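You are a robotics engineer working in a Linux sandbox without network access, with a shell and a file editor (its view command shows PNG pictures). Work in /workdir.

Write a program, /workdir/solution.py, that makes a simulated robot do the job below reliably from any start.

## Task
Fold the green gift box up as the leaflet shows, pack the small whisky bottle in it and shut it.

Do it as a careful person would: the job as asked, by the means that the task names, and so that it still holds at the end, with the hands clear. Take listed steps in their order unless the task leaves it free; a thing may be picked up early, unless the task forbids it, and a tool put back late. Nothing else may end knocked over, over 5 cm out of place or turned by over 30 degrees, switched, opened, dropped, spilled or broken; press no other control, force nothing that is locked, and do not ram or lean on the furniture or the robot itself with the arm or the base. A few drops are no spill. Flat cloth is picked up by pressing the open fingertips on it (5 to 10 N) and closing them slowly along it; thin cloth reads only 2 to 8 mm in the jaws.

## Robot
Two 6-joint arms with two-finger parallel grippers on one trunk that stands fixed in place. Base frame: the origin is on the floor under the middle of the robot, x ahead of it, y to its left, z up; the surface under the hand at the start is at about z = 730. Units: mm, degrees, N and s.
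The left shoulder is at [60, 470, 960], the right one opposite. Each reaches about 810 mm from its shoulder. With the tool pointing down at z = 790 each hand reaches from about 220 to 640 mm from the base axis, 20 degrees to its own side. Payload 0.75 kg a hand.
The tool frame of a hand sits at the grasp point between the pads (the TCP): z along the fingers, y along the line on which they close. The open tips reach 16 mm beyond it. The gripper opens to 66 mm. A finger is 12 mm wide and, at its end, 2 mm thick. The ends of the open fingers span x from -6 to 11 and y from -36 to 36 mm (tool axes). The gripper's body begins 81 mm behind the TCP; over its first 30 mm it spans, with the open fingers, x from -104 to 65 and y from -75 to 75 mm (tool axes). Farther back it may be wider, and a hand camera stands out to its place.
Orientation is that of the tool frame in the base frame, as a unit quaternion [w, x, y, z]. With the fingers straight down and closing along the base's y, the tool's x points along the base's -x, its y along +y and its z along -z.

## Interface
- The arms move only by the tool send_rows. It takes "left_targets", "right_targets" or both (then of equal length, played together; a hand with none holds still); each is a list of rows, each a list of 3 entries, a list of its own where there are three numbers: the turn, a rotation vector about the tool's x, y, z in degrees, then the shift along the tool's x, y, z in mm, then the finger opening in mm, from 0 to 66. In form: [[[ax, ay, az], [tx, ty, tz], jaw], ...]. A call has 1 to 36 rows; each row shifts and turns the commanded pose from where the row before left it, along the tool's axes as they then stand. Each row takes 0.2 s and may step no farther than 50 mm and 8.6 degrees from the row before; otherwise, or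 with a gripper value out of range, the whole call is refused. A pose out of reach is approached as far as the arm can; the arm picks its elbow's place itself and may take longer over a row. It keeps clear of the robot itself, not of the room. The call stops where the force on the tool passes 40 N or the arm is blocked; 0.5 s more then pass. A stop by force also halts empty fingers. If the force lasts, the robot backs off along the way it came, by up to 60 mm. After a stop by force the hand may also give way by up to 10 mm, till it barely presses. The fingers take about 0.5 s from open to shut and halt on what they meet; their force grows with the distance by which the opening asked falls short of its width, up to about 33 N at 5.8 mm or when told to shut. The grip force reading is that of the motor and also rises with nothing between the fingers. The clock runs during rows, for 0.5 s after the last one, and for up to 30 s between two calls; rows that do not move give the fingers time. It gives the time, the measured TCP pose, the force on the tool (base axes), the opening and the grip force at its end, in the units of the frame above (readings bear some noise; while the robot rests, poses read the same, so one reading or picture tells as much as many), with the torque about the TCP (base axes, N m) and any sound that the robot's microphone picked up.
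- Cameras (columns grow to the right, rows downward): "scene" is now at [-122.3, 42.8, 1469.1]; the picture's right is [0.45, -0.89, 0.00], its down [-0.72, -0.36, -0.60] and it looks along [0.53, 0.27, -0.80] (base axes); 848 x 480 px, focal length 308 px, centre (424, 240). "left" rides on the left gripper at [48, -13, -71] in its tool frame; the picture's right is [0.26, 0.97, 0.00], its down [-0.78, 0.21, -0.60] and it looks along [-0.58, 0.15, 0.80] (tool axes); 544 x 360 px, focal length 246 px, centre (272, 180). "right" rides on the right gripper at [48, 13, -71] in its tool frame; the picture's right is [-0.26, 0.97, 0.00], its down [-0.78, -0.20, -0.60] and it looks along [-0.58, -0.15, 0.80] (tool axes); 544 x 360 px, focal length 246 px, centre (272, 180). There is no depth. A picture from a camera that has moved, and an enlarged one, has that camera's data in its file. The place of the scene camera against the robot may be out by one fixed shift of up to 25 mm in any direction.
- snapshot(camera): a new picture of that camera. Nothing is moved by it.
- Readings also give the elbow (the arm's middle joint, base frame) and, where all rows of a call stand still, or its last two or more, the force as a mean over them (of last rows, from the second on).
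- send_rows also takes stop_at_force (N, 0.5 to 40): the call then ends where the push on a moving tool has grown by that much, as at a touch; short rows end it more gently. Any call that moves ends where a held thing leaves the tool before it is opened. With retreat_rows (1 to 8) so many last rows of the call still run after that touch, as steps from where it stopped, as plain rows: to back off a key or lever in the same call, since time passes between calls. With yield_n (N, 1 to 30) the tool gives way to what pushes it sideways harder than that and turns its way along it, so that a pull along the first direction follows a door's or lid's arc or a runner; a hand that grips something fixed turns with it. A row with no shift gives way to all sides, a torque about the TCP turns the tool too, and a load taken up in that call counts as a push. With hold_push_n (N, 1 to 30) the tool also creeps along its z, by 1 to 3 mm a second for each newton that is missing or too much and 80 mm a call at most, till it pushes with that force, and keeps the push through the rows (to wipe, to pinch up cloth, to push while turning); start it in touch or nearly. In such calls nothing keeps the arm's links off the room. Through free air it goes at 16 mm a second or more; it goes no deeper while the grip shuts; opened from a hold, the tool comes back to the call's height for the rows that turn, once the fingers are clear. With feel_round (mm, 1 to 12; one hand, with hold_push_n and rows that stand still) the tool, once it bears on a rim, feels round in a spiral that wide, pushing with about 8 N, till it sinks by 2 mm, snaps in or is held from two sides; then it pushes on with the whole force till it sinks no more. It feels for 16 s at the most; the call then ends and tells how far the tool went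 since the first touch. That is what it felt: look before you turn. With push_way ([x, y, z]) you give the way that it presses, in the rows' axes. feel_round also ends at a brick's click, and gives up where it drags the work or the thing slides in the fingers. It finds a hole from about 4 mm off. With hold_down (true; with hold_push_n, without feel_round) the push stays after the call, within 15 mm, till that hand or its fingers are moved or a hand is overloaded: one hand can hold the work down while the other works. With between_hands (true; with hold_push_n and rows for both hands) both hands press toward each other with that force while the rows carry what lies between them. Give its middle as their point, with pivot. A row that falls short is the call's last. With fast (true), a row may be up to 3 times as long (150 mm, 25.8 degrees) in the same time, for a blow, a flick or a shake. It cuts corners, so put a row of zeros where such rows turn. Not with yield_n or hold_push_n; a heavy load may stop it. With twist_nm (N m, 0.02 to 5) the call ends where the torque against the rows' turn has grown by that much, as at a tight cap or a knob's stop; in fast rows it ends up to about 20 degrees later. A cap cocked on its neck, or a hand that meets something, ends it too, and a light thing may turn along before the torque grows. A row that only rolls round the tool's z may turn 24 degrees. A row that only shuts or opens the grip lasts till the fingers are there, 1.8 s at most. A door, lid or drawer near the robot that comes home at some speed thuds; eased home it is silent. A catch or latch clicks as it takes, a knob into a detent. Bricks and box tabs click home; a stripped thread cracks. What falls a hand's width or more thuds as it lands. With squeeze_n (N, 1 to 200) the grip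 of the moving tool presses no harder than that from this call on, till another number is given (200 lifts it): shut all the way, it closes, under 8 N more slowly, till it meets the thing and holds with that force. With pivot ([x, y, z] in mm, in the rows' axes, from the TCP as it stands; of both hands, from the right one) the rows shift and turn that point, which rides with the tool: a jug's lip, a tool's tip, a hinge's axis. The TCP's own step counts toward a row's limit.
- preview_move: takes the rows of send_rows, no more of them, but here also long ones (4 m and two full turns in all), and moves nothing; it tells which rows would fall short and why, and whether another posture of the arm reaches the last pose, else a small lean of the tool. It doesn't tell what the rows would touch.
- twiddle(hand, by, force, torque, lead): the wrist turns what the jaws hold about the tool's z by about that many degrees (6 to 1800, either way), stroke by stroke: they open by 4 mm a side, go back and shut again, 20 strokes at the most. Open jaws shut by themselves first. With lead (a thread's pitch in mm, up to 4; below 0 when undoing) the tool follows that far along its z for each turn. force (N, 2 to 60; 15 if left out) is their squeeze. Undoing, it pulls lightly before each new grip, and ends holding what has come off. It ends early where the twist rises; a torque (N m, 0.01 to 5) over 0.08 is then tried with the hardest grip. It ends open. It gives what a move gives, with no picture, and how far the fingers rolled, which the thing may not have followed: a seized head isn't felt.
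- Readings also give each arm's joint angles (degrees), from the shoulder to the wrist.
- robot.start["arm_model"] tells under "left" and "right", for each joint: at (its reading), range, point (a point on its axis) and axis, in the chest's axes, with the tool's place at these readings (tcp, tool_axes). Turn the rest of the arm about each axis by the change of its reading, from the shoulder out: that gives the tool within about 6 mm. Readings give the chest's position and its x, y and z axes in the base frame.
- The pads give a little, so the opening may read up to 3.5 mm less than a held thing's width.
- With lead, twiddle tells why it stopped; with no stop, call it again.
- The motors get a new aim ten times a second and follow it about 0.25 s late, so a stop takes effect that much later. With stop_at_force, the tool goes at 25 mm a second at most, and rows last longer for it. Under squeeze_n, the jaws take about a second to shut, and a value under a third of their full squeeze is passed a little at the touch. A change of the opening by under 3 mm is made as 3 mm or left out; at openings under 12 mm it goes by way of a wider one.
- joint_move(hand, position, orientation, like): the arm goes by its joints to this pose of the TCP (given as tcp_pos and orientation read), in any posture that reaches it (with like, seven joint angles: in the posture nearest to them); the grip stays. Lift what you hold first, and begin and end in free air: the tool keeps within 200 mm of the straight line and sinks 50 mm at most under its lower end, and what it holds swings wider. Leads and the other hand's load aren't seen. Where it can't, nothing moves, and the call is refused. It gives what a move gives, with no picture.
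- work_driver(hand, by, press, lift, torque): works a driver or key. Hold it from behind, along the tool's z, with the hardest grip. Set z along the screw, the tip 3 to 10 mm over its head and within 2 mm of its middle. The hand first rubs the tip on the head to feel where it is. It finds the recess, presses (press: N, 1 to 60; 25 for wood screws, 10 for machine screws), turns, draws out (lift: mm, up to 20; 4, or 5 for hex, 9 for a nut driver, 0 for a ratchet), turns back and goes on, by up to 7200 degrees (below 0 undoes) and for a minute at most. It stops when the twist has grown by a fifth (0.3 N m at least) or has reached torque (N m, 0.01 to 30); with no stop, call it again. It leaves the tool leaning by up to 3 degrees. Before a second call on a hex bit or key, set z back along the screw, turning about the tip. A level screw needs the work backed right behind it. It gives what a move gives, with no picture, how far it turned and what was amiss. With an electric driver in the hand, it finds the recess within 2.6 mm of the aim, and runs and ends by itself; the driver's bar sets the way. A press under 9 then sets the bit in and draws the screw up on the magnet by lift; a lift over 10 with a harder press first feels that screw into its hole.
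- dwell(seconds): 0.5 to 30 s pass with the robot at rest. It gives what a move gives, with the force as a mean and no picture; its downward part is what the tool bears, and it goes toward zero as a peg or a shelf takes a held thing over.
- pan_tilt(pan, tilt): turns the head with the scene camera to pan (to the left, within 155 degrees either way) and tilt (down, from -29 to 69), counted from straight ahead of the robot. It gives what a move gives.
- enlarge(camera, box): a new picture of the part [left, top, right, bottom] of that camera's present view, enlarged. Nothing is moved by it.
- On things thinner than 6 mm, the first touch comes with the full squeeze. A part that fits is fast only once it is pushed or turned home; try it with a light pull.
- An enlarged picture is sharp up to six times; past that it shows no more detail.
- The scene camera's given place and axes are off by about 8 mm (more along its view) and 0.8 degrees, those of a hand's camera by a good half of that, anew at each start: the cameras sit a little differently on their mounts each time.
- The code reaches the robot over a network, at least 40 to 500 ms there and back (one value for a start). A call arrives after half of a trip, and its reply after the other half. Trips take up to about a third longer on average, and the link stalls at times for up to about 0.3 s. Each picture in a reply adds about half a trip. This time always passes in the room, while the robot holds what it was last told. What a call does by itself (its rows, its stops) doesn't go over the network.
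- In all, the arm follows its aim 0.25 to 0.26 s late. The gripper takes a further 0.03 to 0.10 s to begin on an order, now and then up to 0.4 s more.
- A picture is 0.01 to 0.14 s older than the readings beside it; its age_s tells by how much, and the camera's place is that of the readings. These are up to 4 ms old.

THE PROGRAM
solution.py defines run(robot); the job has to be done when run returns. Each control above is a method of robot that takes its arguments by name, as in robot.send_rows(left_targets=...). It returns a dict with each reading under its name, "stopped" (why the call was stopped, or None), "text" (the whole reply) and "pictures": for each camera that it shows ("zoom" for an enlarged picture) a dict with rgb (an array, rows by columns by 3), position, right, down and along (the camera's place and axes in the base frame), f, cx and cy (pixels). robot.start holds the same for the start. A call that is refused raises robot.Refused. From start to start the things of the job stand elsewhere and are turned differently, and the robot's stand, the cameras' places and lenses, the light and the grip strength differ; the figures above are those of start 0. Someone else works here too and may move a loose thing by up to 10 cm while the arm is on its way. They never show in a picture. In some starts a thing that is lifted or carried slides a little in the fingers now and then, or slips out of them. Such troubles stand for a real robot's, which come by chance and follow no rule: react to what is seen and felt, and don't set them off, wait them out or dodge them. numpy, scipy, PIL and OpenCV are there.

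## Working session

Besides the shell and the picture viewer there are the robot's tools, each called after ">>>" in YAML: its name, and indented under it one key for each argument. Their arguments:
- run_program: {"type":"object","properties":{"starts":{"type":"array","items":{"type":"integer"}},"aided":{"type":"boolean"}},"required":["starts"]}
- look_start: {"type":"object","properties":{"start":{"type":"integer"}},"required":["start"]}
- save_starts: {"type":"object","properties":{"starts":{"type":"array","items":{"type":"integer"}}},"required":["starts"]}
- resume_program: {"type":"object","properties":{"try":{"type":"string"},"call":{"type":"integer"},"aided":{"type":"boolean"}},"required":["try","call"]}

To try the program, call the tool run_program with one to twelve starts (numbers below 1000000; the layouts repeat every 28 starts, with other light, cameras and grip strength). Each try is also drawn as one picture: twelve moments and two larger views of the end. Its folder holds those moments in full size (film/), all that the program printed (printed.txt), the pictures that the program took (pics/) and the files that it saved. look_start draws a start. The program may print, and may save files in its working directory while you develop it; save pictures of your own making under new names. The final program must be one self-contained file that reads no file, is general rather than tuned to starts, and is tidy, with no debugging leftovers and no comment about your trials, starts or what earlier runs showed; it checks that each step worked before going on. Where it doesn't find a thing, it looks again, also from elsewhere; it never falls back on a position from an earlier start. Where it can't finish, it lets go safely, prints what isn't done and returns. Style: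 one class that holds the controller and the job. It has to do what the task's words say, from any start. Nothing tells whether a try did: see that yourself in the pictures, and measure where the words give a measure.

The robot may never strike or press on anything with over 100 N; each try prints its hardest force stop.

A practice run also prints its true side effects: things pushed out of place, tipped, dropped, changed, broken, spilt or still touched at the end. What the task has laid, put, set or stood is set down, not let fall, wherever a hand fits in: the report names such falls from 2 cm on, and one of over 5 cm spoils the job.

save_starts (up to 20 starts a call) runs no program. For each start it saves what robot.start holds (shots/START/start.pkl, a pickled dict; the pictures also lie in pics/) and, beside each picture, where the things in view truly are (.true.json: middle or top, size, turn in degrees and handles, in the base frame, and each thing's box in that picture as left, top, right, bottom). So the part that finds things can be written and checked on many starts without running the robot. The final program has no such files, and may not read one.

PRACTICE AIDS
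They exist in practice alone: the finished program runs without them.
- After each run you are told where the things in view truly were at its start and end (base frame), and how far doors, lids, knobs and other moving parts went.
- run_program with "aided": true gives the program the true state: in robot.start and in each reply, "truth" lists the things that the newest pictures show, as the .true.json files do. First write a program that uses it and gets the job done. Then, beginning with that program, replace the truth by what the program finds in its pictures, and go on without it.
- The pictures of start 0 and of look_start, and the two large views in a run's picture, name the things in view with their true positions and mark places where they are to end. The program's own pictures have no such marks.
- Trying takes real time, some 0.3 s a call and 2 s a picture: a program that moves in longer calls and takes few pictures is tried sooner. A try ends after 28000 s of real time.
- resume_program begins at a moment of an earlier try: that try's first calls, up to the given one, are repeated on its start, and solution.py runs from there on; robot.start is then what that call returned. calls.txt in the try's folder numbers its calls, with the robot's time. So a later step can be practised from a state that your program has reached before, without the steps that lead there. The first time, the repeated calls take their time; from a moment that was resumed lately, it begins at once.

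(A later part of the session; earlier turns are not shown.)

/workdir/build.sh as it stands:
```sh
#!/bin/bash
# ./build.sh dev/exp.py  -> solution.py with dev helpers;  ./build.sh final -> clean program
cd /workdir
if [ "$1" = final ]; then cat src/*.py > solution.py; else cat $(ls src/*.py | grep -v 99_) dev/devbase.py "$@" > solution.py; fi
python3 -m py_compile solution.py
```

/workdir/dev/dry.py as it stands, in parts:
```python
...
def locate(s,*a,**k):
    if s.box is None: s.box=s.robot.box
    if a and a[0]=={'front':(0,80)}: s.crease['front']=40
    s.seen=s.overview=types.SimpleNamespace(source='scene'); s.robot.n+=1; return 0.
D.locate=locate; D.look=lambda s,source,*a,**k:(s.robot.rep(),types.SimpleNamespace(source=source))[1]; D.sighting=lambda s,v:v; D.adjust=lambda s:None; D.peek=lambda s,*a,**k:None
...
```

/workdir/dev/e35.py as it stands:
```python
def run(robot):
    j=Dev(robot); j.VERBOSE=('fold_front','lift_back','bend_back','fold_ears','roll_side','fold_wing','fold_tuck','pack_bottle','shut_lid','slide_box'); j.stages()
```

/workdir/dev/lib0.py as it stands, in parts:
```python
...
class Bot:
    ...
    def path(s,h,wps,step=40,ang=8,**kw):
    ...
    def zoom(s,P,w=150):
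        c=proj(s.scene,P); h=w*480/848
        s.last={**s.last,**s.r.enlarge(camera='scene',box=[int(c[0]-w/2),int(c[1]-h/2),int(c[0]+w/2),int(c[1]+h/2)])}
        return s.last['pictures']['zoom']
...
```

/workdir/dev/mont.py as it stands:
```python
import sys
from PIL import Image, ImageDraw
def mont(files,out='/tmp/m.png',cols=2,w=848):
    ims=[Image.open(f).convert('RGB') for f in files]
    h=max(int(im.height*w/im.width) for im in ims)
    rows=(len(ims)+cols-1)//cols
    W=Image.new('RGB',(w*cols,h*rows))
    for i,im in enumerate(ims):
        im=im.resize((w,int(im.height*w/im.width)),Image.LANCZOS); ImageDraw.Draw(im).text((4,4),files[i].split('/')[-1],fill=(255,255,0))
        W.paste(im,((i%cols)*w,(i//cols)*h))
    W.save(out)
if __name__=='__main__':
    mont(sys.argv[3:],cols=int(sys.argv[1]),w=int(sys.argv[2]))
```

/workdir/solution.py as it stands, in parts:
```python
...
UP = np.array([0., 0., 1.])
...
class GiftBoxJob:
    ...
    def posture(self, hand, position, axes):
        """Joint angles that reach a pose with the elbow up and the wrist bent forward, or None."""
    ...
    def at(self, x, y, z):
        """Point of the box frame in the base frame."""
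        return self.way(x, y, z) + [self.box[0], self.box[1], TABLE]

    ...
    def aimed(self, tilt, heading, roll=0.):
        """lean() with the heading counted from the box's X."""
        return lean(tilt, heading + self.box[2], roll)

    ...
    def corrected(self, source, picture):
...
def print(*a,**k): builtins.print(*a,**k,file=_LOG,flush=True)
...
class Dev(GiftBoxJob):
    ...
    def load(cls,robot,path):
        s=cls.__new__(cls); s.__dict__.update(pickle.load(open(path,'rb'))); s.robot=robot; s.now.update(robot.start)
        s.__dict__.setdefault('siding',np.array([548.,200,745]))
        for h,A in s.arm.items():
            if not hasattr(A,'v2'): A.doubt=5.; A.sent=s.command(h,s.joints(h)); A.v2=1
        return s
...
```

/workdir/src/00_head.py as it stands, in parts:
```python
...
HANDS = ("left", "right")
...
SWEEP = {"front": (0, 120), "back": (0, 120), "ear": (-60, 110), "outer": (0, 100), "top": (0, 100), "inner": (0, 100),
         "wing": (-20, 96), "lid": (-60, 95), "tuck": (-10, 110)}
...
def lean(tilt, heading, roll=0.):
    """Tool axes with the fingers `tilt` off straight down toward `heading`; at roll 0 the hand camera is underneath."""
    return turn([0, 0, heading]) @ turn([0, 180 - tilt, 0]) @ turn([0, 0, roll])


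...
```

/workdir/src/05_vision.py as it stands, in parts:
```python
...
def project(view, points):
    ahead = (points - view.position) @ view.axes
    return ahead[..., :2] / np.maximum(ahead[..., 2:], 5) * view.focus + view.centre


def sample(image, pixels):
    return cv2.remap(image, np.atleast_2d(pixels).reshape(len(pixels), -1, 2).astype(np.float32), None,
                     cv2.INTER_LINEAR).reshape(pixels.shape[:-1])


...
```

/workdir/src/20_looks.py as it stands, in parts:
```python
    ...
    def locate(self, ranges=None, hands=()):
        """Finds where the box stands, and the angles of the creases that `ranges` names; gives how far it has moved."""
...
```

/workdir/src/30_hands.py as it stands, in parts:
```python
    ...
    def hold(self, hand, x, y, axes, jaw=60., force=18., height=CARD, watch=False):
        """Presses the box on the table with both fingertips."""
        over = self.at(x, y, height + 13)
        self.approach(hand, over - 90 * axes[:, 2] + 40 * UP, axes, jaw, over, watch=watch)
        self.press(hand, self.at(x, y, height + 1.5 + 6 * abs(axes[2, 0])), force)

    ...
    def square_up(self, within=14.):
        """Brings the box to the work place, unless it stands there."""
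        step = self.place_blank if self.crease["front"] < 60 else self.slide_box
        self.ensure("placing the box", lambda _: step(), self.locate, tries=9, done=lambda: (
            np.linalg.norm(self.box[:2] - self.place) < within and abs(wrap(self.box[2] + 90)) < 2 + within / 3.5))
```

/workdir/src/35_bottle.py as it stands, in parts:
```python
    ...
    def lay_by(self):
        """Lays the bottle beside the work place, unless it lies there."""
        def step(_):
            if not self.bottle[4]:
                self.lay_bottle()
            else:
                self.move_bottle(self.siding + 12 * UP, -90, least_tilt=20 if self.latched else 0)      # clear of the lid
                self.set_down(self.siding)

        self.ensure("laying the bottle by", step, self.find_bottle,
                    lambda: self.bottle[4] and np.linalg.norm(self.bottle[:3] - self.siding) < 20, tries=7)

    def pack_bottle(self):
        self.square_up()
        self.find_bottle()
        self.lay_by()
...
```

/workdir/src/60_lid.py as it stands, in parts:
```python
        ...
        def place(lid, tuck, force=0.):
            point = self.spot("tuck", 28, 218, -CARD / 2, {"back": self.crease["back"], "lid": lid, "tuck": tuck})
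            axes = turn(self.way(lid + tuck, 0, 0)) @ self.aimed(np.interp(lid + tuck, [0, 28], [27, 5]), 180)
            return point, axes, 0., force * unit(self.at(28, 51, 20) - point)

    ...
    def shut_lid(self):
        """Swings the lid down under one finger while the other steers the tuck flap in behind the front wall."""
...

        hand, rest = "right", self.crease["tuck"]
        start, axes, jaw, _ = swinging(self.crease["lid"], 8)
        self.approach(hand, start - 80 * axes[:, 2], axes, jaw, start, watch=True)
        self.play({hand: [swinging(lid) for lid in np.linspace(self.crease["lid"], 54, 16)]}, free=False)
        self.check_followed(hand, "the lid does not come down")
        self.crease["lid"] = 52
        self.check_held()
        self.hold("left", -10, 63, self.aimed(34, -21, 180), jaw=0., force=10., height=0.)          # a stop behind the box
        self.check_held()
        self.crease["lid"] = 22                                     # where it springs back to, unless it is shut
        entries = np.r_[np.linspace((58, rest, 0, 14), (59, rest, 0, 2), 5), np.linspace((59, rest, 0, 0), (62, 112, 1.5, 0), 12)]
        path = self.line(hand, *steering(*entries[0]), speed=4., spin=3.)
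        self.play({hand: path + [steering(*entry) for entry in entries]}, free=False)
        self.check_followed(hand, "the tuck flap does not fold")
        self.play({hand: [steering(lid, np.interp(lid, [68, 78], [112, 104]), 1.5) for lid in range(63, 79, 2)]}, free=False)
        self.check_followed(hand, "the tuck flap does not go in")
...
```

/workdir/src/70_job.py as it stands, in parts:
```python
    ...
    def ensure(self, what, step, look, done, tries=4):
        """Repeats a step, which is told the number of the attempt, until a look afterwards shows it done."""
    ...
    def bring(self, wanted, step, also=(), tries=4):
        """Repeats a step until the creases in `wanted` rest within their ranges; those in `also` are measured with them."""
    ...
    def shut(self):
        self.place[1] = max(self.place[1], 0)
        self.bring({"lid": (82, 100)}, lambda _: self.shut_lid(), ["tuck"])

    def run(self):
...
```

```bash
cd /workdir && cat > /tmp/reach.py <<'E'
import pickle,numpy as np,os,sys
os.chdir('/tmp/dry'); G={'__name__':'sol'}; exec(open('/workdir/solution.py').read(),G)
import types
class M: pass
m=M(); m.start=pickle.load(open('/workdir/shots/3/start.pkl','rb'))
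j=G['GiftBoxJob'](m); UP=G['UP']
import builtins
for box in [(388,0,-90),(388,12,-90),(402,0,-90),(398,-10,-96),(388,-14,-96),(402,0,-96),(402,0,-84),(374,12,-96),(388,26,-84)]:
    j.box=np.array(box,float); out=[]
    for tilt,head,X in [(34,-21,-10),(34,-19,-10),(34,-16,-10),(34,-21,-20),(34,-21,-30),(38,-19,-10)]:
        ax=j.aimed(tilt,head,180); over=j.at(X,63,13)
        ds=[np.linalg.norm(p-216*ax[:,2]-j.arm['left'].points[1]) for p in (over-90*ax[:,2]+40*UP,over,over-11*UP)]
        ok=[j.posture('left',p,ax) is not None for p in (over-90*ax[:,2]+40*UP,over)]
        out.append(f"{np.round(ds).astype(int)}{''.join('.' if o else 'X' for o in ok)}")
    builtins.print(box,*out)
E
python3 /tmp/reach.py; grep -n "shut\|== lid" -A0 runs/061_start*/log.txt | head -40
```

```text
(388, 0, -90) [548 557 558].. [542 553 554].. [534 547 548].. [543 551 552].. [538 545 546].. [537 550 551]..
(388, 12, -90) [542 550 551].. [536 546 547].. [527 540 541].. [536 544 545].. [531 538 539].. [531 543 544]..
(402, 0, -90) [560 568 569].. [554 564 565].. [546 558 559].. [555 562 563].. [549 556 557].. [549 561 562]..
(398, -10, -96) [584 588 589].. [578 584 585].. [569 578 579].. [579 583 584].. [575 578 578].. [574 582 583]..
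(388, -14, -96) [578 583 584].. [572 579 580].. [563 573 574].. [573 578 578].. [568 572 573].. [568 577 578]..
(402, 0, -96) [582 585 586].. [576 581 582].. [567 575 576].. [577 580 581].. [573 575 576].. [572 579 580]..
(402, 0, -84) [538 551 552].. [532 547 548].. [524 542 543].. [532 544 545].. [526 538 539].. [525 543 544]..
(374, 12, -96) [552 556 557].. [546 552 553].. [537 546 546].. [547 550 551].. [543 545 546].. [542 550 551]..
(388, 26, -84) [513 525 525].. [507 521 522].. [499 515 516].. [507 518 519].. [501 511 512].. [500 517 518]..
runs/061_start29/log.txt:139:#373 == lid and tuck 0
--
runs/061_start29/log.txt:161:#411 == lid 0
runs/061_start29/log.txt:162:#415 shut_lid back=92 lid=50 r at [ -1.2 -43.4  90.9] miss [-1.2 -0.4  0.7] E [ 0.4 -0.7 -0.9] w 66.0
--
runs/061_start29/log.txt:168:#422 shut_lid  r at [ -2.5 -26.5  85.8] miss [-2.5  2.6 10.8] E [-1.8  3.2 -9.1] w 24.8
--
runs/061_start29/log.txt:171:#431 == lid 1
--
runs/061_start29/log.txt:177:#449 shut_lid lid=51 r at [ -0.7 -43.5  92.1] miss [-0.7 -0.5  2. ] E [-0.5 -0.3 -2.2] w 65.6
--
runs/061_start29/log.txt:181:#458 shut_lid lid=58 tuck=127 r at [ -1.3 -30.7  74.7] miss [-1.3 -1.6 -0.3] E [ 0.4  1.6 -1.7] w 23.5
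runs/061_start29/log.txt:182:#459 shut_lid lid=75 tuck=122 r at [ -0.6 -36.5  52.2] miss [-0.6 -0.5 -1.1] E [ 0.7  1.1 -2. ] w 26.5
runs/061_start29/log.txt:183:#460 shut_lid lid=91 tuck=89 r at [  3.6 -53.   39.9] miss [ 3.6  0.7 -1.7] E [-1.3  0.3 -5.5] w 37.8
--
runs/061_start30/log.txt:137:#367 == lid and tuck 0
--
runs/061_start30/log.txt:182:#448 == lid 0
--
runs/061_start30/log.txt:188:#466 shut_lid back=92 lid=52 r at [  0.3 -44.   89.7] miss [ 0.3 -1.  -0.4] E [-0.3 -0.3 -0.7] w 66.0
--
runs/061_start30/log.txt:192:#475 shut_lid lid=64 tuck=118 r at [ -1.3 -34.8  72.1] miss [-1.3 -5.8 -2.9] E [-0.   2.6 -0.9] w 24.5
runs/061_start30/log.txt:193:#476 shut_lid lid=78 r at [ -0.2 -38.8  49.6] miss [-0.2 -2.8 -3.6] E [ 0.6  1.4 -0.8] w 26.2
--
runs/061_start30/log.txt:198:#481 shut_lid lid=91 tuck=88 r at [  2.2 -52.6  41. ] miss [ 2.2  1.1 -0.6] E [-0.7  0.  -1.1] w 38.5
--
runs/061_start32/log.txt:141:#379 == lid and tuck 0
--
runs/061_start32/log.txt:163:#423 == lid 0
runs/061_start32/log.txt:164:#427 shut_lid back=92 lid=52 r at [ -2.4 -44.9  91.2] miss [-2.4 -1.8  1.1] E [ 0.6 -0.5 -1.1] w 65.8
--
runs/061_start32/log.txt:168:#436 shut_lid lid=60 tuck=122 r at [ -3.2 -33.1  73.3] miss [-3.2 -4.  -1.7] E [ 1.5  1.5 -0.4] w 24.7
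runs/061_start32/log.txt:169:#437 shut_lid lid=76 r at [ -2.2 -38.   52. ] miss [-2.2 -2.  -1.3] E [ 1.3  1.2 -1.6] w 26.0
runs/061_start32/log.txt:170:#438 shut_lid lid=91 tuck=88 r at [  2.1 -53.7  40.3] miss [ 2.1  0.  -1.3] E [-0.7  0.2 -5.4] w 35.6
--
runs/061_start33/log.txt:148:#394 == lid and tuck 0
--
runs/061_start33/log.txt:175:#451 == lid 0
runs/061_start33/log.txt:176:#455 shut_lid back=92 lid=52 r at [ -1.9 -42.9  90.9] miss [-1.9  0.1  0.8] E [ 1.  -1.1 -0.6] w 66.0
--
```

```bash
cd /workdir && cat dev/loc.py; ls runs/061_start36/pics | tail -12; tail -22 runs/061_start36/log.txt | cut -c1-170
```

```text
# loc.py run_dir state box lid tuck pics... : offline locate
import sys,os,json,types,numpy as np,time,builtins
from PIL import Image
d=os.path.abspath(sys.argv[1]); os.chdir('/tmp/dry'); G={}; exec(open('/workdir/solution.py').read(),G)
j=G['Dev'].load(types.SimpleNamespace(start={}),f'{d}/state_{sys.argv[2]}.pkl')
def pic(n):
    c=json.load(open(f'{d}/pics/{n}.json')); c['rgb']=np.array(Image.open(f'{d}/pics/{n}.png').convert('RGB')); return c
V={('scene' if 'zoom' in n else n.split('_')[1]):pic(n) for n in sys.argv[6:]}
j.look=lambda s,*a,**k:j.corrected(s,V[s])
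j.box=np.array(eval(sys.argv[3]),float); j.crease.update(lid=float(sys.argv[4]),tuck=float(sys.argv[5]))
t=time.time(); G['GiftBoxJob'].locate(j,{n:G['SWEEP'][n] for n in('lid','tuck')},G['HANDS']); print(j.box,j.crease['lid'],j.crease['tuck'],time.time()-t)
524_zoom.json
524_zoom.png
526_zoom.json
526_zoom.png
531_zoom.json
531_zoom.png
547_zoom.json
547_zoom.png
548_left.json
548_left.png
549_right.json
549_right.png
#438 box [387.8  20.5 -90. ] err [-5.6  0.6  0.3] |  
#442 go press lid=37 l at [-14.9  59.7   0.9] miss [-4.9  0.7 -3.9] E [ 1.1  0.2 -6.9] w 0.0
#443 go press  l at [-15.   59.7   0.8] miss [-5.   0.7 -4.1] E [-0.  -0.  -9.9] w 0.0
  !! stopped 444 stopped in row 12 (right hand): the held thing left the tool; the commanded pose is now the measured one
#445 play play lid=11 tuck=56 r at [  0.3 -22.9  86.8] miss [ 0.3  6.2 11.8] E [-2.7  2.8 -9.4] w 25.5
#445 shut_lid  r at [  0.3 -22.9  86.8] miss [ 0.3  6.2 11.8] E [-2.7  2.8 -9.4] w 25.5
lid: the tuck flap does not fold
#457 box [325.6  26.1 -91.6] err [-4.4  0.6  0.6] lid:7/11 tuck:49/48 | tuck=48 (6 looks)
#457 == lid 1
#457 == placing the box 0
#465 set_jaw pinch  l at [-52.3 -51.2  31.7] miss [-0.3 -0.2  0.9] E [ 2.3  1.  -2.6] w 1.8
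#466 slide_box  l at [-53.3 -50.3  32. ] miss [-1.3  0.7  1.2] E [ 3.1  1.3 -3.1] w 1.5
#467 set_jaw release  l at [-53.7 -50.6  29. ] miss [-1.7  0.4 -1.8] E [ 0.2 -0.2  1.2] w 26.4
#470 box [393.3  22.3 -91.2] err [-5.2  0.5  0.6] |  
#476 shut_lid lid=50 r at [ -1.4 -43.7  91.3] miss [-1.4 -0.7  1.2] E [ 0.3 -0.6 -1.2] w 66.0
#477 box [392.4  20.4 -91.6] err [-6.  -1.4  0.2] |  
#483 go press lid=48 l at [-14.6  57.1   0.9] miss [-4.6 -1.9 -4. ] E [ 1.8  1.2 -7.5] w 0.0
#484 go press  l at [-14.5  57.2   0.7] miss [-4.5 -1.8 -4.1] E [-0.1 -0.1 -9.8] w 0.0
#485 shut_lid lid=31 tuck=119 r at [ -6.7 -23.2  90.9] miss [-6.7  5.8 15.9] E [ 0.3  1.8 -9.9] w 33.3
lid: the tuck flap does not fold
#494 box [387.7  26.8 -91.1] err [30.7 -2.7  0.3] lid:93/20 tuck:4/69 | lid=20 tuck=69 
END OK 494 t 1184.7 {'tuck': 69, 'lw': 90, 'lid': 20, 'rw': 92, 'rfe': 89, 'back': 92, 'lbe': 89, 'rbe': 89, 'lfe': 89, 'front': 91, 'lo': 89, 'lt': 96, 'li': 84, 'ri': 8
```

```bash
cd /workdir && cat > /tmp/amb.py <<'E'
import sys,os,json,types,numpy as np,time,builtins,glob
from PIL import Image
os.chdir('/tmp/dry'); G={}; exec(open('/workdir/solution.py').read(),G)
for d in sorted(glob.glob('/workdir/runs/06[01]_start*')):
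    try: j=G['Dev'].load(types.SimpleNamespace(start={}),f'{d}/state_end.pkl')
    except Exception as e: continue
    f=sorted(glob.glob(d+'/pics/*zoom.png'))[-1]
    c=json.load(open(f[:-3]+'json')); c['rgb']=np.array(Image.open(f).convert('RGB'))
    v=j.corrected('scene',c)
    P=np.array([j.at(x,y,30) for x in range(-70,71,5) for y in range(-45,46,5)])
    builtins.print(d[-11:],round(j.crease['lid']),G['sample'](v.amber,G['project'](v,P)).mean().round(3),round(G['fit_bottle']([v],np.r_[j.at(0,0,16),j.bottle[3],90])[0],3), G['search_bottle']([v]))
E
python3 /tmp/amb.py
```

```text
060_start28 87 0.015 0.0 None
060_start31 88 0.017 0.0 None
060_start35 -33 0.006 0.0 [594.5  86.  745.  342.5  90. ]
060_start42 85 0.019 0.0 None
060_start46 85 0.014 0.0 None
060_start49 88 0.013 0.0 [413.4 247.5 745.   11.5  90. ]
060_start50 87 0.022 0.0 None
060_start55 89 0.009 0.0 [ 257.3 -173.9  745.    93.1   90. ]
061_start29 88 0.008 0.0 None
061_start30 85 0.016 0.0 None
061_start32 90 0.005 0.0 None
061_start33 88 0.021 0.0 None
061_start34 89 0.016 0.0 None
061_start35 89 0.013 0.0 [448.4 265.4 745.   -0.2  90. ]
061_start36 93 0.126 0.046 [365.7  23.8 745.  272.5  90. ]
061_start37 90 0.012 0.0 None
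061_start38 89 0.013 0.0 [550.  178.7 745.  269.3  90. ]
061_start39 86 0.012 0.0 None
061_start41 87 0.018 0.0 None
061_start44 88 0.026 0.0 None
```

```bash
cd /workdir && python3 dev/mont.py 2 700 runs/061_start36/pics/547_zoom.png $(ls runs/061_start30/pics/*zoom.png | tail -1)
```

```text
(no output)
```

View /tmp/m.png

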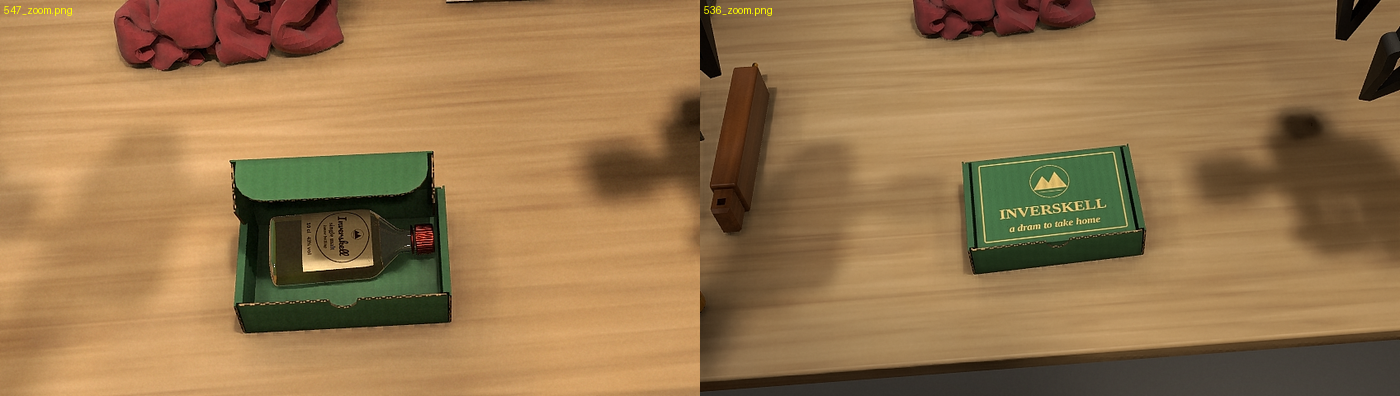

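```bash
cd /workdir && cat > /tmp/ed.py <<'E'
import sys; sys.path.insert(0,'dev'); from sub import sub
sub('60','''self.hold("left", -10, 63, self.aimed(34, -21, 180), jaw=0., force=10., height=0.)          # a stop behind the box''',
'''self.hold("left", -10, 63, lean(34, max(self.box[2] - 21, -113), 180), jaw=0., force=10., height=0.)    # a backstop''')
sub('70','''        self.place[1] = max(self.place[1], 0)
        self.bring({"lid": (82, 100)}, lambda _: self.shut_lid(), ["tuck"])
''','''        def step(_):
            self.square_up()
            self.shut_lid()

        def look():
            self.locate({name: SWEEP[name] for name in ("lid", "tuck")}, HANDS)
            inside = np.array([self.at(x, y, 25) for x, y in product(range(-80, 81, 4), range(-60, 61, 4))])
            if self.crease["lid"] > 70 and sample(self.seen.red, project(self.seen, inside)).sum() > 8:     # the cap shows
                self.locate({"lid": (-60, 60), "tuck": SWEEP["tuck"]}, HANDS)

        self.place[1] = max(self.place[1], 0)
        self.ensure("shutting the lid", step, look, lambda: self.crease["lid"] > 82, tries=6)
''')
E
python3 /tmp/ed.py && ./build.sh dev/e35.py && sed -i "s/P=np.array.*/P=np.array([j.at(x,y,25) for x in range(-80,81,4) for y in range(-60,61,4)])/; s/builtins.print(d.*/builtins.print(d[-11:],round(j.crease['lid']),G['sample'](v.red,G['project'](v,P)).sum().round(1))/; s/f=sorted(glob.glob(d+'\/pics\/\*zoom.png'))/f=sorted(glob.glob(d+'\/pics\/*zoom.png'),key=lambda f:int(f.split('\/')[-1].split('_')[0]))/" /tmp/amb.py && python3 /tmp/amb.py | paste -sd' '; sed -i "s/G\['GiftBoxJob'\].locate(j,{n:G\['SWEEP'\]\[n\] for n in('lid','tuck')}/G['GiftBoxJob'].locate(j,{'lid':(-60,int(os.environ.get('HI',95))),'tuck':(-10,110)}/" dev/loc.py; HI=60 python3 dev/loc.py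 runs/061_start36 end 387.7,26.8,-91.1 93 4 547_zoom 548_left 549_right
```

```text
060_start28 87 0.0 060_start31 88 0.0 060_start35 -33 0.0 060_start42 85 0.0 060_start46 85 0.0 060_start49 88 0.0 060_start50 87 0.0 060_start55 89 0.0 061_start29 88 0.0 061_start30 85 0.0 061_start32 90 0.0 061_start33 88 0.0 061_start34 89 0.0 061_start35 89 0.0 061_start36 93 31.3 061_start37 90 0.0 061_start38 89 0.0 061_start39 86 0.0 061_start41 87 0.0 061_start44 88 0.0
[387.4  26.8 -91.1] 63.372701733711416 47.501795632144265 5.88657808303833
```

```bash
cd /workdir && cat > /tmp/ed.py <<'E'
import sys; sys.path.insert(0,'dev'); from sub import sub
sub('70','''                self.locate({"lid": (-60, 60), "tuck": SWEEP["tuck"]}, HANDS)
''','''                self.crease.update(lid=22, tuck=55)
                self.locate({"lid": (-60, 60), "tuck": SWEEP["tuck"]}, HANDS)
''')
E
python3 /tmp/ed.py && ./build.sh dev/e35.py && cat dev/stubs.py | head -40
```

```text
def _fb(s):
    if s.bottle is None: b=s.robot.bottle; s.bottle=np.r_[b['centre'],b['yaw']+90,0]
    s.robot.bottle=None
    ax=G['lean'](0,-90); s.play({'left':s.swing('left',s.within_reach('left',np.r_[s.bottle[:2],925]+45*ax[:,0],ax),ax,66.)})
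D.find_bottle=_fb; D.check_still=lambda s:None; D.check_grasp=lambda s,a,b:None
_lay=D.lay_bottle
def _l(s): _lay(s); s.bottle=np.r_[np.array([405,s.place[1]/2+238,745])+79*G['lean'](90,-115)[:,2],-115,90]
D.lay_bottle=_l
G['work_spot']=lambda v,b:np.array(eval(os.environ.get('SPOT','392,15')),float)
G['fit_bottle']=lambda v,p:(1,p)
D.check_bottle_still=lambda s:None
```

```bash
cd /workdir && cat >> dev/stubs.py <<'E'
G['project']=lambda v,p:p; G['sample']=lambda a,b:np.zeros(1)
E
sed -i "s/types.SimpleNamespace(source='scene'); s.robot.n+=1/types.SimpleNamespace(source='scene',red=0); s.robot.n+=1/" dev/dry.py
(SPOT=388,-100 GAP=-100 LIM=6 python3 dev/dry.py -q 7 ; SPOT=388,80 GAP=85 LIM=6 python3 dev/dry.py -q 9) 2>&1 | tail
```

```text
7 ok calls 315 time 754 {'hands': (5, 'fold_front', 114), 'box left': (-3, 'fold_wing', 241), 'box right': (-3, 'fold_tuck', 278)}
9 ok calls 320 time 763 {'hands': (5, 'fold_front', 119), 'box left': (-3, 'fold_wing', 246), 'box right': (-3, 'fold_tuck', 283)}
```

>>> run_program:
  starts: [12,15,17,19,20,23,24,25,26,36,38,44]
  aided: true

```text
start 12: the program ran to its end; ended at 974 s after 454 calls; force stops 0; side effects: none; picture: runs/062_start12/film.png
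truly, at the start (base frame, mm): green gift box middle [342.0, -49.0, 731.0], turned -142.0 degrees; small whisky bottle middle [422.0, 120.0, 796.0], turned -96.0 degrees; green gift box inside top [344.0, -52.0, 732.0], turned -142.0 degrees; end post middle [446.0, 305.0, 753.0], turned 90.0 degrees; green gift box right lid wing middle [361.0, -217.0, 731.0], turned to 0.0 degrees (shut 90.0, open 0.0); green gift box left front ear middle [378.0, 68.0, 731.0], turned to -0.0 degrees (shut 90.0, open 0.0); green gift box right back ear middle [306.0, -165.0, 731.0], turned to 0.0 degrees (shut 90.0, open 0.0); green gift box lid middle [429.0, -162.0, 731.0], turned to -0.0 degrees (shut 90.0, open 0.0); brass finial middle [263.0, 330.0, 743.0], turned 90.0 degrees; green gift box back wall middle [386.0, -106.0, 731.0], turned to -0.0 degrees (shut 90.0, open 0.0); green gift box tuck flap middle [470.0, -216.0, 731.0], turned to -0.0 degrees (shut 90.0, open 0.0); end post middle [446.0, 385.0, 753.0], turned 90.0 degrees; green gift box left inner wall middle [459.0, 42.0, 731.0], turned to 0.0 degrees (shut 90.0, open 0.0); green gift box left wall top middle [441.0, 28.0, 731.0], turned to 0.0 degrees (shut 90.0, open 0.0); green gift box right outer wall middle [261.0, -111.0, 731.0], turned to -0.0 degrees (shut 90.0, open 0.0); green gift box right wall top middle [243.0, -125.0, 731.0], turned to 0.0 degrees (shut 90.0, open 0.0)
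truly, at the end (base frame, mm): green gift box middle [383.0, -3.0, 731.0], turned -90.0 degrees; green gift box inside top [387.0, -3.0, 732.0], turned -90.0 degrees; end post middle [446.0, 305.0, 753.0], turned 90.0 degrees; end post middle [446.0, 385.0, 753.0], turned 90.0 degrees; green gift box right wall top middle [383.0, -82.0, 773.0], turned to 88.6 degrees (shut 90.0, open 0.0); brass finial middle [263.0, 330.0, 743.0], turned 90.0 degrees; green gift box left wall top middle [384.0, 76.0, 773.0], turned to 87.9 degrees (shut 90.0, open 0.0); green gift box right outer wall middle [383.0, -84.0, 752.0], turned to 89.3 degrees (shut 90.0, open 0.0); green gift box left outer wall middle [384.0, 78.0, 752.0], turned to 89.3 degrees (shut 90.0, open 0.0); green gift box right inner wall middle [383.0, -79.0, 753.0], turned to 90.4 degrees (shut 90.0, open 0.0); green gift box right lid wing middle [381.0, -75.0, 756.0], turned to 92.2 degrees (shut 90.0, open 0.0); green gift box left inner wall middle [384.0, 73.0, 753.0], turned to 91.1 degrees (shut 90.0, open 0.0); green gift box left lid wing middle [381.0, 69.0, 756.0], turned to 92.2 degrees (shut 90.0, open 0.0); brass finial middle [263.0, 400.0, 743.0], turned 90.0 degrees; green gift box lid middle [383.0, -3.0, 771.0], turned to 90.7 degrees (shut 90.0, open 0.0); green gift box tuck flap middle [334.0, -3.0, 751.0], turned to 88.7 degrees (shut 90.0, open 0.0)
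truly, parts that move: green gift box right lid wing turns from 90 (shut) to 0 (open) degrees: 0 at the start, 0 to 172 on the way, 92.2 at the end; green gift box left front ear turns from 90 (shut) to 0 (open) degrees: -0 at the start, -79 to 165 on the way, 89.4 at the end; green gift box right back ear turns from 90 (shut) to 0 (open) degrees: 0 at the start, -75.1 to 161.1 on the way, 89.4 at the end; green gift box lid turns from 90 (shut) to 0 (open) degrees: -0 at the start, -68.4 to 90.7 on the way, 90.7 at the end; green gift box back wall turns from 90 (shut) to 0 (open) degrees: -0 at the start, -0 to 166.1 on the way, 91.6 at the end; green gift box tuck flap turns from 90 (shut) to 0 (open) degrees: -0 at the start, -0 to 108.7 on the way, 88.7 at the end; green gift box left inner wall turns from 90 (shut) to 0 (open) degrees: 0 at the start, 0 to 108.4 on the way, 91.1 at the end; green gift box left wall top turns from 90 (shut) to 0 (open) degrees: 0 at the start, -0.4 to 102.8 on the way, 87.9 at the end

start 15: the program ran to its end; ended at 1038 s after 449 calls; force stops 0; side effects: none; picture: runs/062_start15/film.png
truly, at the start (base frame, mm): green gift box middle [382.0, -50.0, 731.0], turned -83.0 degrees; small whisky bottle middle [469.0, 257.0, 796.0], turned 32.0 degrees; green gift box inside top [386.0, -50.0, 732.0], turned -83.0 degrees; green gift box front wall middle [311.0, -58.0, 731.0], turned to 0.0 degrees (shut 90.0, open 0.0); green gift box right front ear middle [324.0, -158.0, 731.0], turned to -0.0 degrees (shut 90.0, open 0.0); green gift box right outer wall middle [394.0, -152.0, 731.0], turned to -0.0 degrees (shut 90.0, open 0.0); green gift box right wall top middle [397.0, -175.0, 731.0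], turned to 0.0 degrees (shut 90.0, open 0.0); green gift box left inner wall middle [366.0, 97.0, 731.0], turned to 0.0 degrees (shut 90.0, open 0.0); green gift box right inner wall middle [399.0, -197.0, 731.0], turned to 0.0 degrees (shut 90.0, open 0.0); green gift box back wall middle [454.0, -42.0, 731.0], turned to -0.0 degrees (shut 90.0, open 0.0); green gift box left wall top middle [368.0, 74.0, 731.0], turned to 0.0 degrees (shut 90.0, open 0.0); green gift box left front ear middle [301.0, 41.0, 731.0], turned to -0.0 degrees (shut 90.0, open 0.0); green gift box right back ear middle [464.0, -142.0, 731.0], turned to 0.0 degrees (shut 90.0, open 0.0); green gift box left outer wall middle [371.0, 51.0, 731.0], turned to -0.0 degrees (shut 90.0, open 0.0); end post middle [496.0, 405.0, 753.0], turned 90.0 degrees; green gift box left back ear middle [441.0, 57.0, 731.0], turned to 0.0 degrees (shut 90.0, open 0.0)
truly, at the end (base frame, mm): green gift box middle [385.0, 8.0, 731.0], turned -88.0 degrees; green gift box inside top [389.0, 8.0, 732.0], turned -88.0 degrees; green gift box left wall top middle [383.0, 86.0, 773.0], turned to 88.6 degrees (shut 90.0, open 0.0); green gift box left outer wall middle [383.0, 89.0, 752.0], turned to 89.3 degrees (shut 90.0, open 0.0); green gift box right wall top middle [387.0, -71.0, 773.0], turned to 89.3 degrees (shut 90.0, open 0.0); green gift box left inner wall middle [383.0, 83.0, 753.0], turned to 90.4 degrees (shut 90.0, open 0.0); green gift box left lid wing middle [381.0, 80.0, 756.0], turned to 91.2 degrees (shut 90.0, open 0.0); green gift box right outer wall middle [387.0, -73.0, 752.0], turned to 89.3 degrees (shut 90.0, open 0.0); end post middle [496.0, 405.0, 753.0], turned 90.0 degrees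; green gift box right inner wall middle [387.0, -68.0, 753.0], turned to 89.7 degrees (shut 90.0, open 0.0); green gift box right lid wing middle [385.0, -65.0, 756.0], turned to 91.3 degrees (shut 90.0, open 0.0); brass finial middle [313.0, 430.0, 743.0], turned 90.0 degrees; folded red t-shirt middle [452.0, -464.0, 759.0], turned -89.0 degrees; folded red t-shirt middle [469.0, -459.0, 739.0], turned -91.0 degrees; green gift box lid middle [385.0, 8.0, 771.0], turned to 90.9 degrees (shut 90.0, open 0.0); green gift box front wall middle [334.0, 6.0, 752.0], turned to 89.1 degrees (shut 90.0, open 0.0)
truly, parts that move: green gift box front wall turns from 90 (shut) to 0 (open) degrees: 0 at the start, 0 to 163.7 on the way, 89.1 at the end; green gift box right front ear turns from 90 (shut) to 0 (open) degrees: -0 at the start, -78.4 to 162.4 on the way, 89.4 at the end; green gift box right outer wall turns from 90 (shut) to 0 (open) degrees: -0 at the start, -1.2 to 89.9 on the way, 89.3 at the end; green gift box right wall top turns from 90 (shut) to 0 (open) degrees: 0 at the start, -0.9 to 101.7 on the way, 89.3 at the end; green gift box left inner wall turns from 90 (shut) to 0 (open) degrees: 0 at the start, 0 to 108.2 on the way, 90.4 at the end; green gift box right inner wall turns from 90 (shut) to 0 (open) degrees: 0 at the start, -0.7 to 107.4 on the way, 89.7 at the end; green gift box back wall turns from 90 (shut) to 0 (open) degrees: -0 at the start, -0.2 to 168 on the way, 91.5 at the end; green gift box left wall top turns from 90 (shut) to 0 (open) degrees: 0 at the start, -0.4 to 103 on the way, 88.6 at the end

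start 17: the program ran to its end; ended at 953 s after 471 calls; force stops 0; side effects: none; picture: runs/062_start17/film.png
truly, at the start (base frame, mm): green gift box middle [391.0, -46.0, 731.0], turned 157.0 degrees; small whisky bottle middle [408.0, 114.0, 796.0], turned 30.0 degrees; green gift box inside top [389.0, -50.0, 732.0], turned 157.0 degrees; green gift box left lid wing middle [416.0, -214.0, 731.0], turned to 0.0 degrees (shut 90.0, open 0.0); green gift box right front ear middle [326.0, 57.0, 731.0], turned to -0.0 degrees (shut 90.0, open 0.0); green gift box left back ear middle [456.0, -150.0, 731.0], turned to 0.0 degrees (shut 90.0, open 0.0); green gift box lid middle [336.0, -178.0, 731.0], turned to -0.0 degrees (shut 90.0, open 0.0); green gift box tuck flap middle [310.0, -241.0, 731.0], turned to -0.0 degrees (shut 90.0, open 0.0); green gift box front wall middle [418.0, 20.0, 731.0], turned to 0.0 degrees (shut 90.0, open 0.0); green gift box right outer wall middle [297.0, -7.0, 731.0], turned to -0.0 degrees (shut 90.0, open 0.0); green gift box right wall top middle [275.0, 2.0, 731.0], turned to 0.0 degrees (shut 90.0, open 0.0); green gift box right inner wall middle [254.0, 11.0, 731.0], turned to 0.0 degrees (shut 90.0, open 0.0); green gift box back wall middle [363.0, -113.0, 731.0], turned to -0.0 degrees (shut 90.0, open 0.0); green gift box left outer wall middle [485.0, -85.0, 731.0], turned to -0.0 degrees (shut 90.0, open 0.0); green gift box left wall top middle [507.0, -94.0, 731.0], turned to 0.0 degrees (shut 90.0, open 0.0); green gift box left inner wall middle [527.0, -103.0, 731.0], turned to 0.0 degrees (shut 90.0, open 0.0)
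truly, at the end (base frame, mm): green gift box inside top [381.0, -14.0, 732.0], turned -92.0 degrees; end post middle [446.0, 305.0, 753.0], turned 90.0 degrees; green gift box right wall top middle [375.0, -92.0, 773.0], turned to 88.7 degrees (shut 90.0, open 0.0); brass finial middle [263.0, 330.0, 743.0], turned 90.0 degrees; end post middle [446.0, 385.0, 753.0], turned 90.0 degrees; green gift box right outer wall middle [374.0, -94.0, 752.0], turned to 89.3 degrees (shut 90.0, open 0.0); green gift box right inner wall middle [375.0, -89.0, 753.0], turned to 90.3 degrees (shut 90.0, open 0.0); green gift box right lid wing middle [373.0, -85.0, 756.0], turned to 91.6 degrees (shut 90.0, open 0.0); green gift box left wall top middle [379.0, 65.0, 773.0], turned to 87.6 degrees (shut 90.0, open 0.0); green gift box left outer wall middle [379.0, 68.0, 752.0], turned to 89.3 degrees (shut 90.0, open 0.0); green gift box left inner wall middle [379.0, 62.0, 753.0], turned to 91.4 degrees (shut 90.0, open 0.0); green gift box left lid wing middle [377.0, 59.0, 756.0], turned to 90.6 degrees (shut 90.0, open 0.0); brass finial middle [263.0, 400.0, 743.0], turned 90.0 degrees; green gift box lid middle [377.0, -13.0, 771.0], turned to 90.9 degrees (shut 90.0, open 0.0); green gift box front wall middle [326.0, -12.0, 752.0], turned to 89.1 degrees (shut 90.0, open 0.0); green gift box tuck flap middle [328.0, -12.0, 751.0], turned to 88.5 degrees (shut 90.0, open 0.0)
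truly, parts that move: green gift box left lid wing turns from 90 (shut) to 0 (open) degrees: 0 at the start, 0 to 168.3 on the way, 90.6 at the end; green gift box right front ear turns from 90 (shut) to 0 (open) degrees: -0 at the start, -73.6 to 158.8 on the way, 89.4 at the end; green gift box left back ear turns from 90 (shut) to 0 (open) degrees: 0 at the start, -72.9 to 162.4 on the way, 89.4 at the end; green gift box lid turns from 90 (shut) to 0 (open) degrees: -0 at the start, -70.5 to 90.9 on the way, 90.9 at the end; green gift box tuck flap turns from 90 (shut) to 0 (open) degrees: -0 at the start, -0 to 118.1 on the way, 88.5 at the end; green gift box front wall turns from 90 (shut) to 0 (open) degrees: 0 at the start, 0 to 162.5 on the way, 89.1 at the end; green gift box right outer wall turns from 90 (shut) to 0 (open) degrees: -0 at the start, -0 to 90.5 on the way, 89.3 at the end; green gift box right wall top turns from 90 (shut) to 0 (open) degrees: 0 at the start, -1.2 to 102.5 on the way, 88.7 at the end

start 19: the program ran to its end; ended at 1006 s after 466 calls; force stops 0; side effects: none; picture: runs/062_start19/film.png
truly, at the start (base frame, mm): green gift box middle [386.0, -105.0, 731.0], turned 157.0 degrees; small whisky bottle middle [426.0, 165.0, 796.0], turned 41.0 degrees; green gift box inside top [385.0, -109.0, 732.0], turned 157.0 degrees; green gift box left lid wing middle [409.0, -273.0, 731.0], turned to 0.0 degrees (shut 90.0, open 0.0); green gift box left back ear middle [450.0, -210.0, 731.0], turned to 0.0 degrees (shut 90.0, open 0.0); green gift box lid middle [330.0, -236.0, 731.0], turned to -0.0 degrees (shut 90.0, open 0.0); green gift box tuck flap middle [303.0, -299.0, 731.0], turned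 to -0.0 degrees (shut 90.0, open 0.0); green gift box left wall top middle [501.0, -155.0, 731.0], turned to -0.0 degrees (shut 90.0, open 0.0); green gift box left inner wall middle [522.0, -164.0, 731.0], turned to 0.0 degrees (shut 90.0, open 0.0); green gift box back wall middle [358.0, -171.0, 731.0], turned to -0.0 degrees (shut 90.0, open 0.0); green gift box left outer wall middle [480.0, -146.0, 731.0], turned to -0.0 degrees (shut 90.0, open 0.0); folded red t-shirt middle [452.0, -514.0, 759.0], turned -89.0 degrees; folded red t-shirt middle [469.0, -509.0, 739.0], turned -91.0 degrees; green gift box right lid wing middle [248.0, -204.0, 731.0], turned to 0.0 degrees (shut 90.0, open 0.0); green gift box right front ear middle [322.0, -1.0, 731.0], turned to -0.0 degrees (shut 90.0, open 0.0); green gift box left front ear middle [506.0, -80.0, 731.0], turned to -0.0 degrees (shut 90.0, open 0.0)
truly, at the end (base frame, mm): green gift box inside top [388.0, 10.0, 732.0], turned -90.0 degrees; green gift box left wall top middle [383.0, 89.0, 773.0], turned to 88.2 degrees (shut 90.0, open 0.0); end post middle [496.0, 355.0, 753.0], turned 90.0 degrees; brass finial middle [313.0, 380.0, 743.0], turned 90.0 degrees; green gift box left outer wall middle [383.0, 92.0, 752.0], turned to 89.3 degrees (shut 90.0, open 0.0); green gift box left inner wall middle [383.0, 86.0, 753.0], turned to 90.8 degrees (shut 90.0, open 0.0); green gift box left lid wing middle [382.0, 82.0, 756.0], turned to 92.3 degrees (shut 90.0, open 0.0); green gift box right wall top middle [384.0, -68.0, 773.0], turned to 90.2 degrees (shut 90.0, open 0.0); green gift box right outer wall middle [384.0, -71.0, 752.0], turned to 89.3 degrees (shut 90.0, open 0.0); green gift box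 right inner wall middle [384.0, -65.0, 753.0], turned to 88.8 degrees (shut 90.0, open 0.0); green gift box right lid wing middle [382.0, -62.0, 756.0], turned to 90.8 degrees (shut 90.0, open 0.0); end post middle [496.0, 435.0, 753.0], turned 90.0 degrees; brass finial middle [313.0, 450.0, 743.0], turned 90.0 degrees; green gift box lid middle [384.0, 10.0, 771.0], turned to 91.0 degrees (shut 90.0, open 0.0); green gift box front wall middle [332.0, 10.0, 752.0], turned to 89.2 degrees (shut 90.0, open 0.0); green gift box tuck flap middle [334.0, 10.0, 751.0], turned to 88.4 degrees (shut 90.0, open 0.0)
truly, parts that move: green gift box left lid wing turns from 90 (shut) to 0 (open) degrees: 0 at the start, 0 to 172 on the way, 92.3 at the end; green gift box left back ear turns from 90 (shut) to 0 (open) degrees: 0 at the start, -76 to 162.1 on the way, 89.4 at the end; green gift box lid turns from 90 (shut) to 0 (open) degrees: -0 at the start, -69.9 to 91 on the way, 91 at the end; green gift box tuck flap turns from 90 (shut) to 0 (open) degrees: -0 at the start, -0 to 107 on the way, 88.4 at the end; green gift box left wall top turns from 90 (shut) to 0 (open) degrees: -0 at the start, -0.4 to 103.2 on the way, 88.2 at the end; green gift box left inner wall turns from 90 (shut) to 0 (open) degrees: 0 at the start, 0 to 108.1 on the way, 90.8 at the end; green gift box back wall turns from 90 (shut) to 0 (open) degrees: -0 at the start, -0.1 to 165.8 on the way, 91.4 at the end; green gift box left outer wall turns from 90 (shut) to 0 (open) degrees: -0 at the start, -0.1 to 90.6 on the way, 89.3 at the end

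start 20: the program ran to its end; ended at 957 s after 451 calls; force stops 0; side effects: none; picture: runs/062_start20/film.png
truly, at the start (base frame, mm): green gift box middle [341.0, -32.0, 731.0], turned -108.0 degrees; small whisky bottle middle [409.0, 181.0, 796.0], turned 42.0 degrees; green gift box inside top [345.0, -33.0, 732.0], turned -108.0 degrees; green gift box left inner wall middle [387.0, 109.0, 731.0], turned to 0.0 degrees (shut 90.0, open 0.0); green gift box left wall top middle [380.0, 87.0, 731.0], turned to 0.0 degrees (shut 90.0, open 0.0); green gift box left front ear middle [305.0, 85.0, 731.0], turned to -0.0 degrees (shut 90.0, open 0.0); green gift box left outer wall middle [373.0, 65.0, 731.0], turned to -0.0 degrees (shut 90.0, open 0.0); green gift box right outer wall middle [309.0, -128.0, 731.0], turned to -0.0 degrees (shut 90.0, open 0.0); green gift box right wall top middle [302.0, -151.0, 731.0], turned to 0.0 degrees (shut 90.0, open 0.0); green gift box right inner wall middle [295.0, -172.0, 731.0], turned to 0.0 degrees (shut 90.0, open 0.0); green gift box right back ear middle [376.0, -149.0, 731.0], turned to 0.0 degrees (shut 90.0, open 0.0); brass finial middle [313.0, 430.0, 743.0], turned 90.0 degrees; green gift box right front ear middle [243.0, -105.0, 731.0], turned to -0.0 degrees (shut 90.0, open 0.0); end post middle [496.0, 405.0, 753.0], turned 90.0 degrees; green gift box back wall middle [409.0, -54.0, 731.0], turned to -0.0 degrees (shut 90.0, open 0.0); green gift box left back ear middle [439.0, 41.0, 731.0], turned to 0.0 degrees (shut 90.0, open 0.0)
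truly, at the end (base frame, mm): green gift box middle [376.0, 10.0, 731.0], turned -97.0 degrees; green gift box inside top [380.0, 10.0, 732.0], turned -97.0 degrees; green gift box left wall top middle [386.0, 89.0, 773.0], turned to 88.4 degrees (shut 90.0, open 0.0); green gift box left outer wall middle [386.0, 91.0, 752.0], turned to 89.3 degrees (shut 90.0, open 0.0); green gift box right wall top middle [366.0, -68.0, 773.0], turned to 89.3 degrees (shut 90.0, open 0.0); green gift box left lid wing middle [383.0, 82.0, 756.0], turned to 92.0 degrees (shut 90.0, open 0.0); green gift box left inner wall middle [385.0, 86.0, 753.0], turned to 90.6 degrees (shut 90.0, open 0.0); green gift box right outer wall middle [366.0, -70.0, 752.0], turned to 89.3 degrees (shut 90.0, open 0.0); end post middle [496.0, 405.0, 753.0], turned 90.0 degrees; green gift box right inner wall middle [367.0, -65.0, 753.0], turned to 89.7 degrees (shut 90.0, open 0.0); green gift box right lid wing middle [365.0, -61.0, 756.0], turned to 90.3 degrees (shut 90.0, open 0.0); brass finial middle [313.0, 430.0, 743.0], turned 90.0 degrees; green gift box right front ear middle [337.0, -64.0, 751.0], turned to 89.4 degrees (shut 90.0, open 0.0); folded red t-shirt middle [452.0, -464.0, 759.0], turned -89.0 degrees; green gift box lid middle [376.0, 10.0, 771.0], turned to 91.0 degrees (shut 90.0, open 0.0); folded red t-shirt middle [469.0, -459.0, 739.0], turned -91.0 degrees
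truly, parts that move: green gift box left inner wall turns from 90 (shut) to 0 (open) degrees: 0 at the start, 0 to 107.2 on the way, 90.6 at the end; green gift box left wall top turns from 90 (shut) to 0 (open) degrees: 0 at the start, -0.4 to 103.3 on the way, 88.4 at the end; green gift box left front ear turns from 90 (shut) to 0 (open) degrees: -0 at the start, -76.8 to 163.1 on the way, 89.4 at the end; green gift box left outer wall turns from 90 (shut) to 0 (open) degrees: -0 at the start, -0 to 90.6 on the way, 89.3 at the end; green gift box right outer wall turns from 90 (shut) to 0 (open) degrees: -0 at the start, -1.1 to 89.7 on the way, 89.3 at the end; green gift box right wall top turns from 90 (shut) to 0 (open) degrees: 0 at the start, -1.5 to 100.5 on the way, 89.3 at the end; green gift box right inner wall turns from 90 (shut) to 0 (open) degrees: 0 at the start, -1.4 to 107.4 on the way, 89.7 at the end; green gift box right back ear turns from 90 (shut) to 0 (open) degrees: 0 at the start, -81.2 to 163.1 on the way, 89.4 at the end

start 23: the program ran to its end; ended at 1044 s after 460 calls; force stops 0; side effects: none; picture: runs/062_start23/film.png
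truly, at the start (base frame, mm): green gift box middle [386.0, -81.0, 731.0], turned -123.0 degrees; small whisky bottle middle [355.0, 120.0, 796.0], turned -29.0 degrees; green gift box inside top [389.0, -83.0, 732.0], turned -123.0 degrees; green gift box right back ear middle [390.0, -203.0, 731.0], turned to 0.0 degrees (shut 90.0, open 0.0); green gift box right outer wall middle [330.0, -166.0, 731.0], turned to -0.0 degrees (shut 90.0, open 0.0); green gift box right wall top middle [317.0, -186.0, 731.0], turned to 0.0 degrees (shut 90.0, open 0.0); green gift box right inner wall middle [305.0, -205.0, 731.0], turned to 0.0 degrees (shut 90.0, open 0.0); green gift box back wall middle [446.0, -120.0, 731.0], turned to -0.0 degrees (shut 90.0, open 0.0); green gift box right lid wing middle [460.0, -234.0, 731.0], turned to 0.0 degrees (shut 90.0, open 0.0); green gift box right front ear middle [272.0, -126.0, 731.0], turned to -0.0 degrees (shut 90.0, open 0.0); green gift box lid middle [505.0, -159.0, 731.0], turned to -0.0 degrees (shut 90.0, open 0.0); green gift box front wall middle [326.0, -42.0, 731.0], turned to 0.0 degrees (shut 90.0, open 0.0); green gift box tuck flap middle [562.0, -196.0, 731.0], turned to -0.0 degrees (shut 90.0, open 0.0); green gift box left back ear middle [499.0, -36.0, 731.0], turned to 0.0 degrees (shut 90.0, open 0.0); green gift box left outer wall middle [442.0, 4.0, 731.0], turned to -0.0 degrees (shut 90.0, open 0.0); green gift box left lid wing middle [555.0, -87.0, 731.0], turned to 0.0 degrees (shut 90.0, open 0.0)
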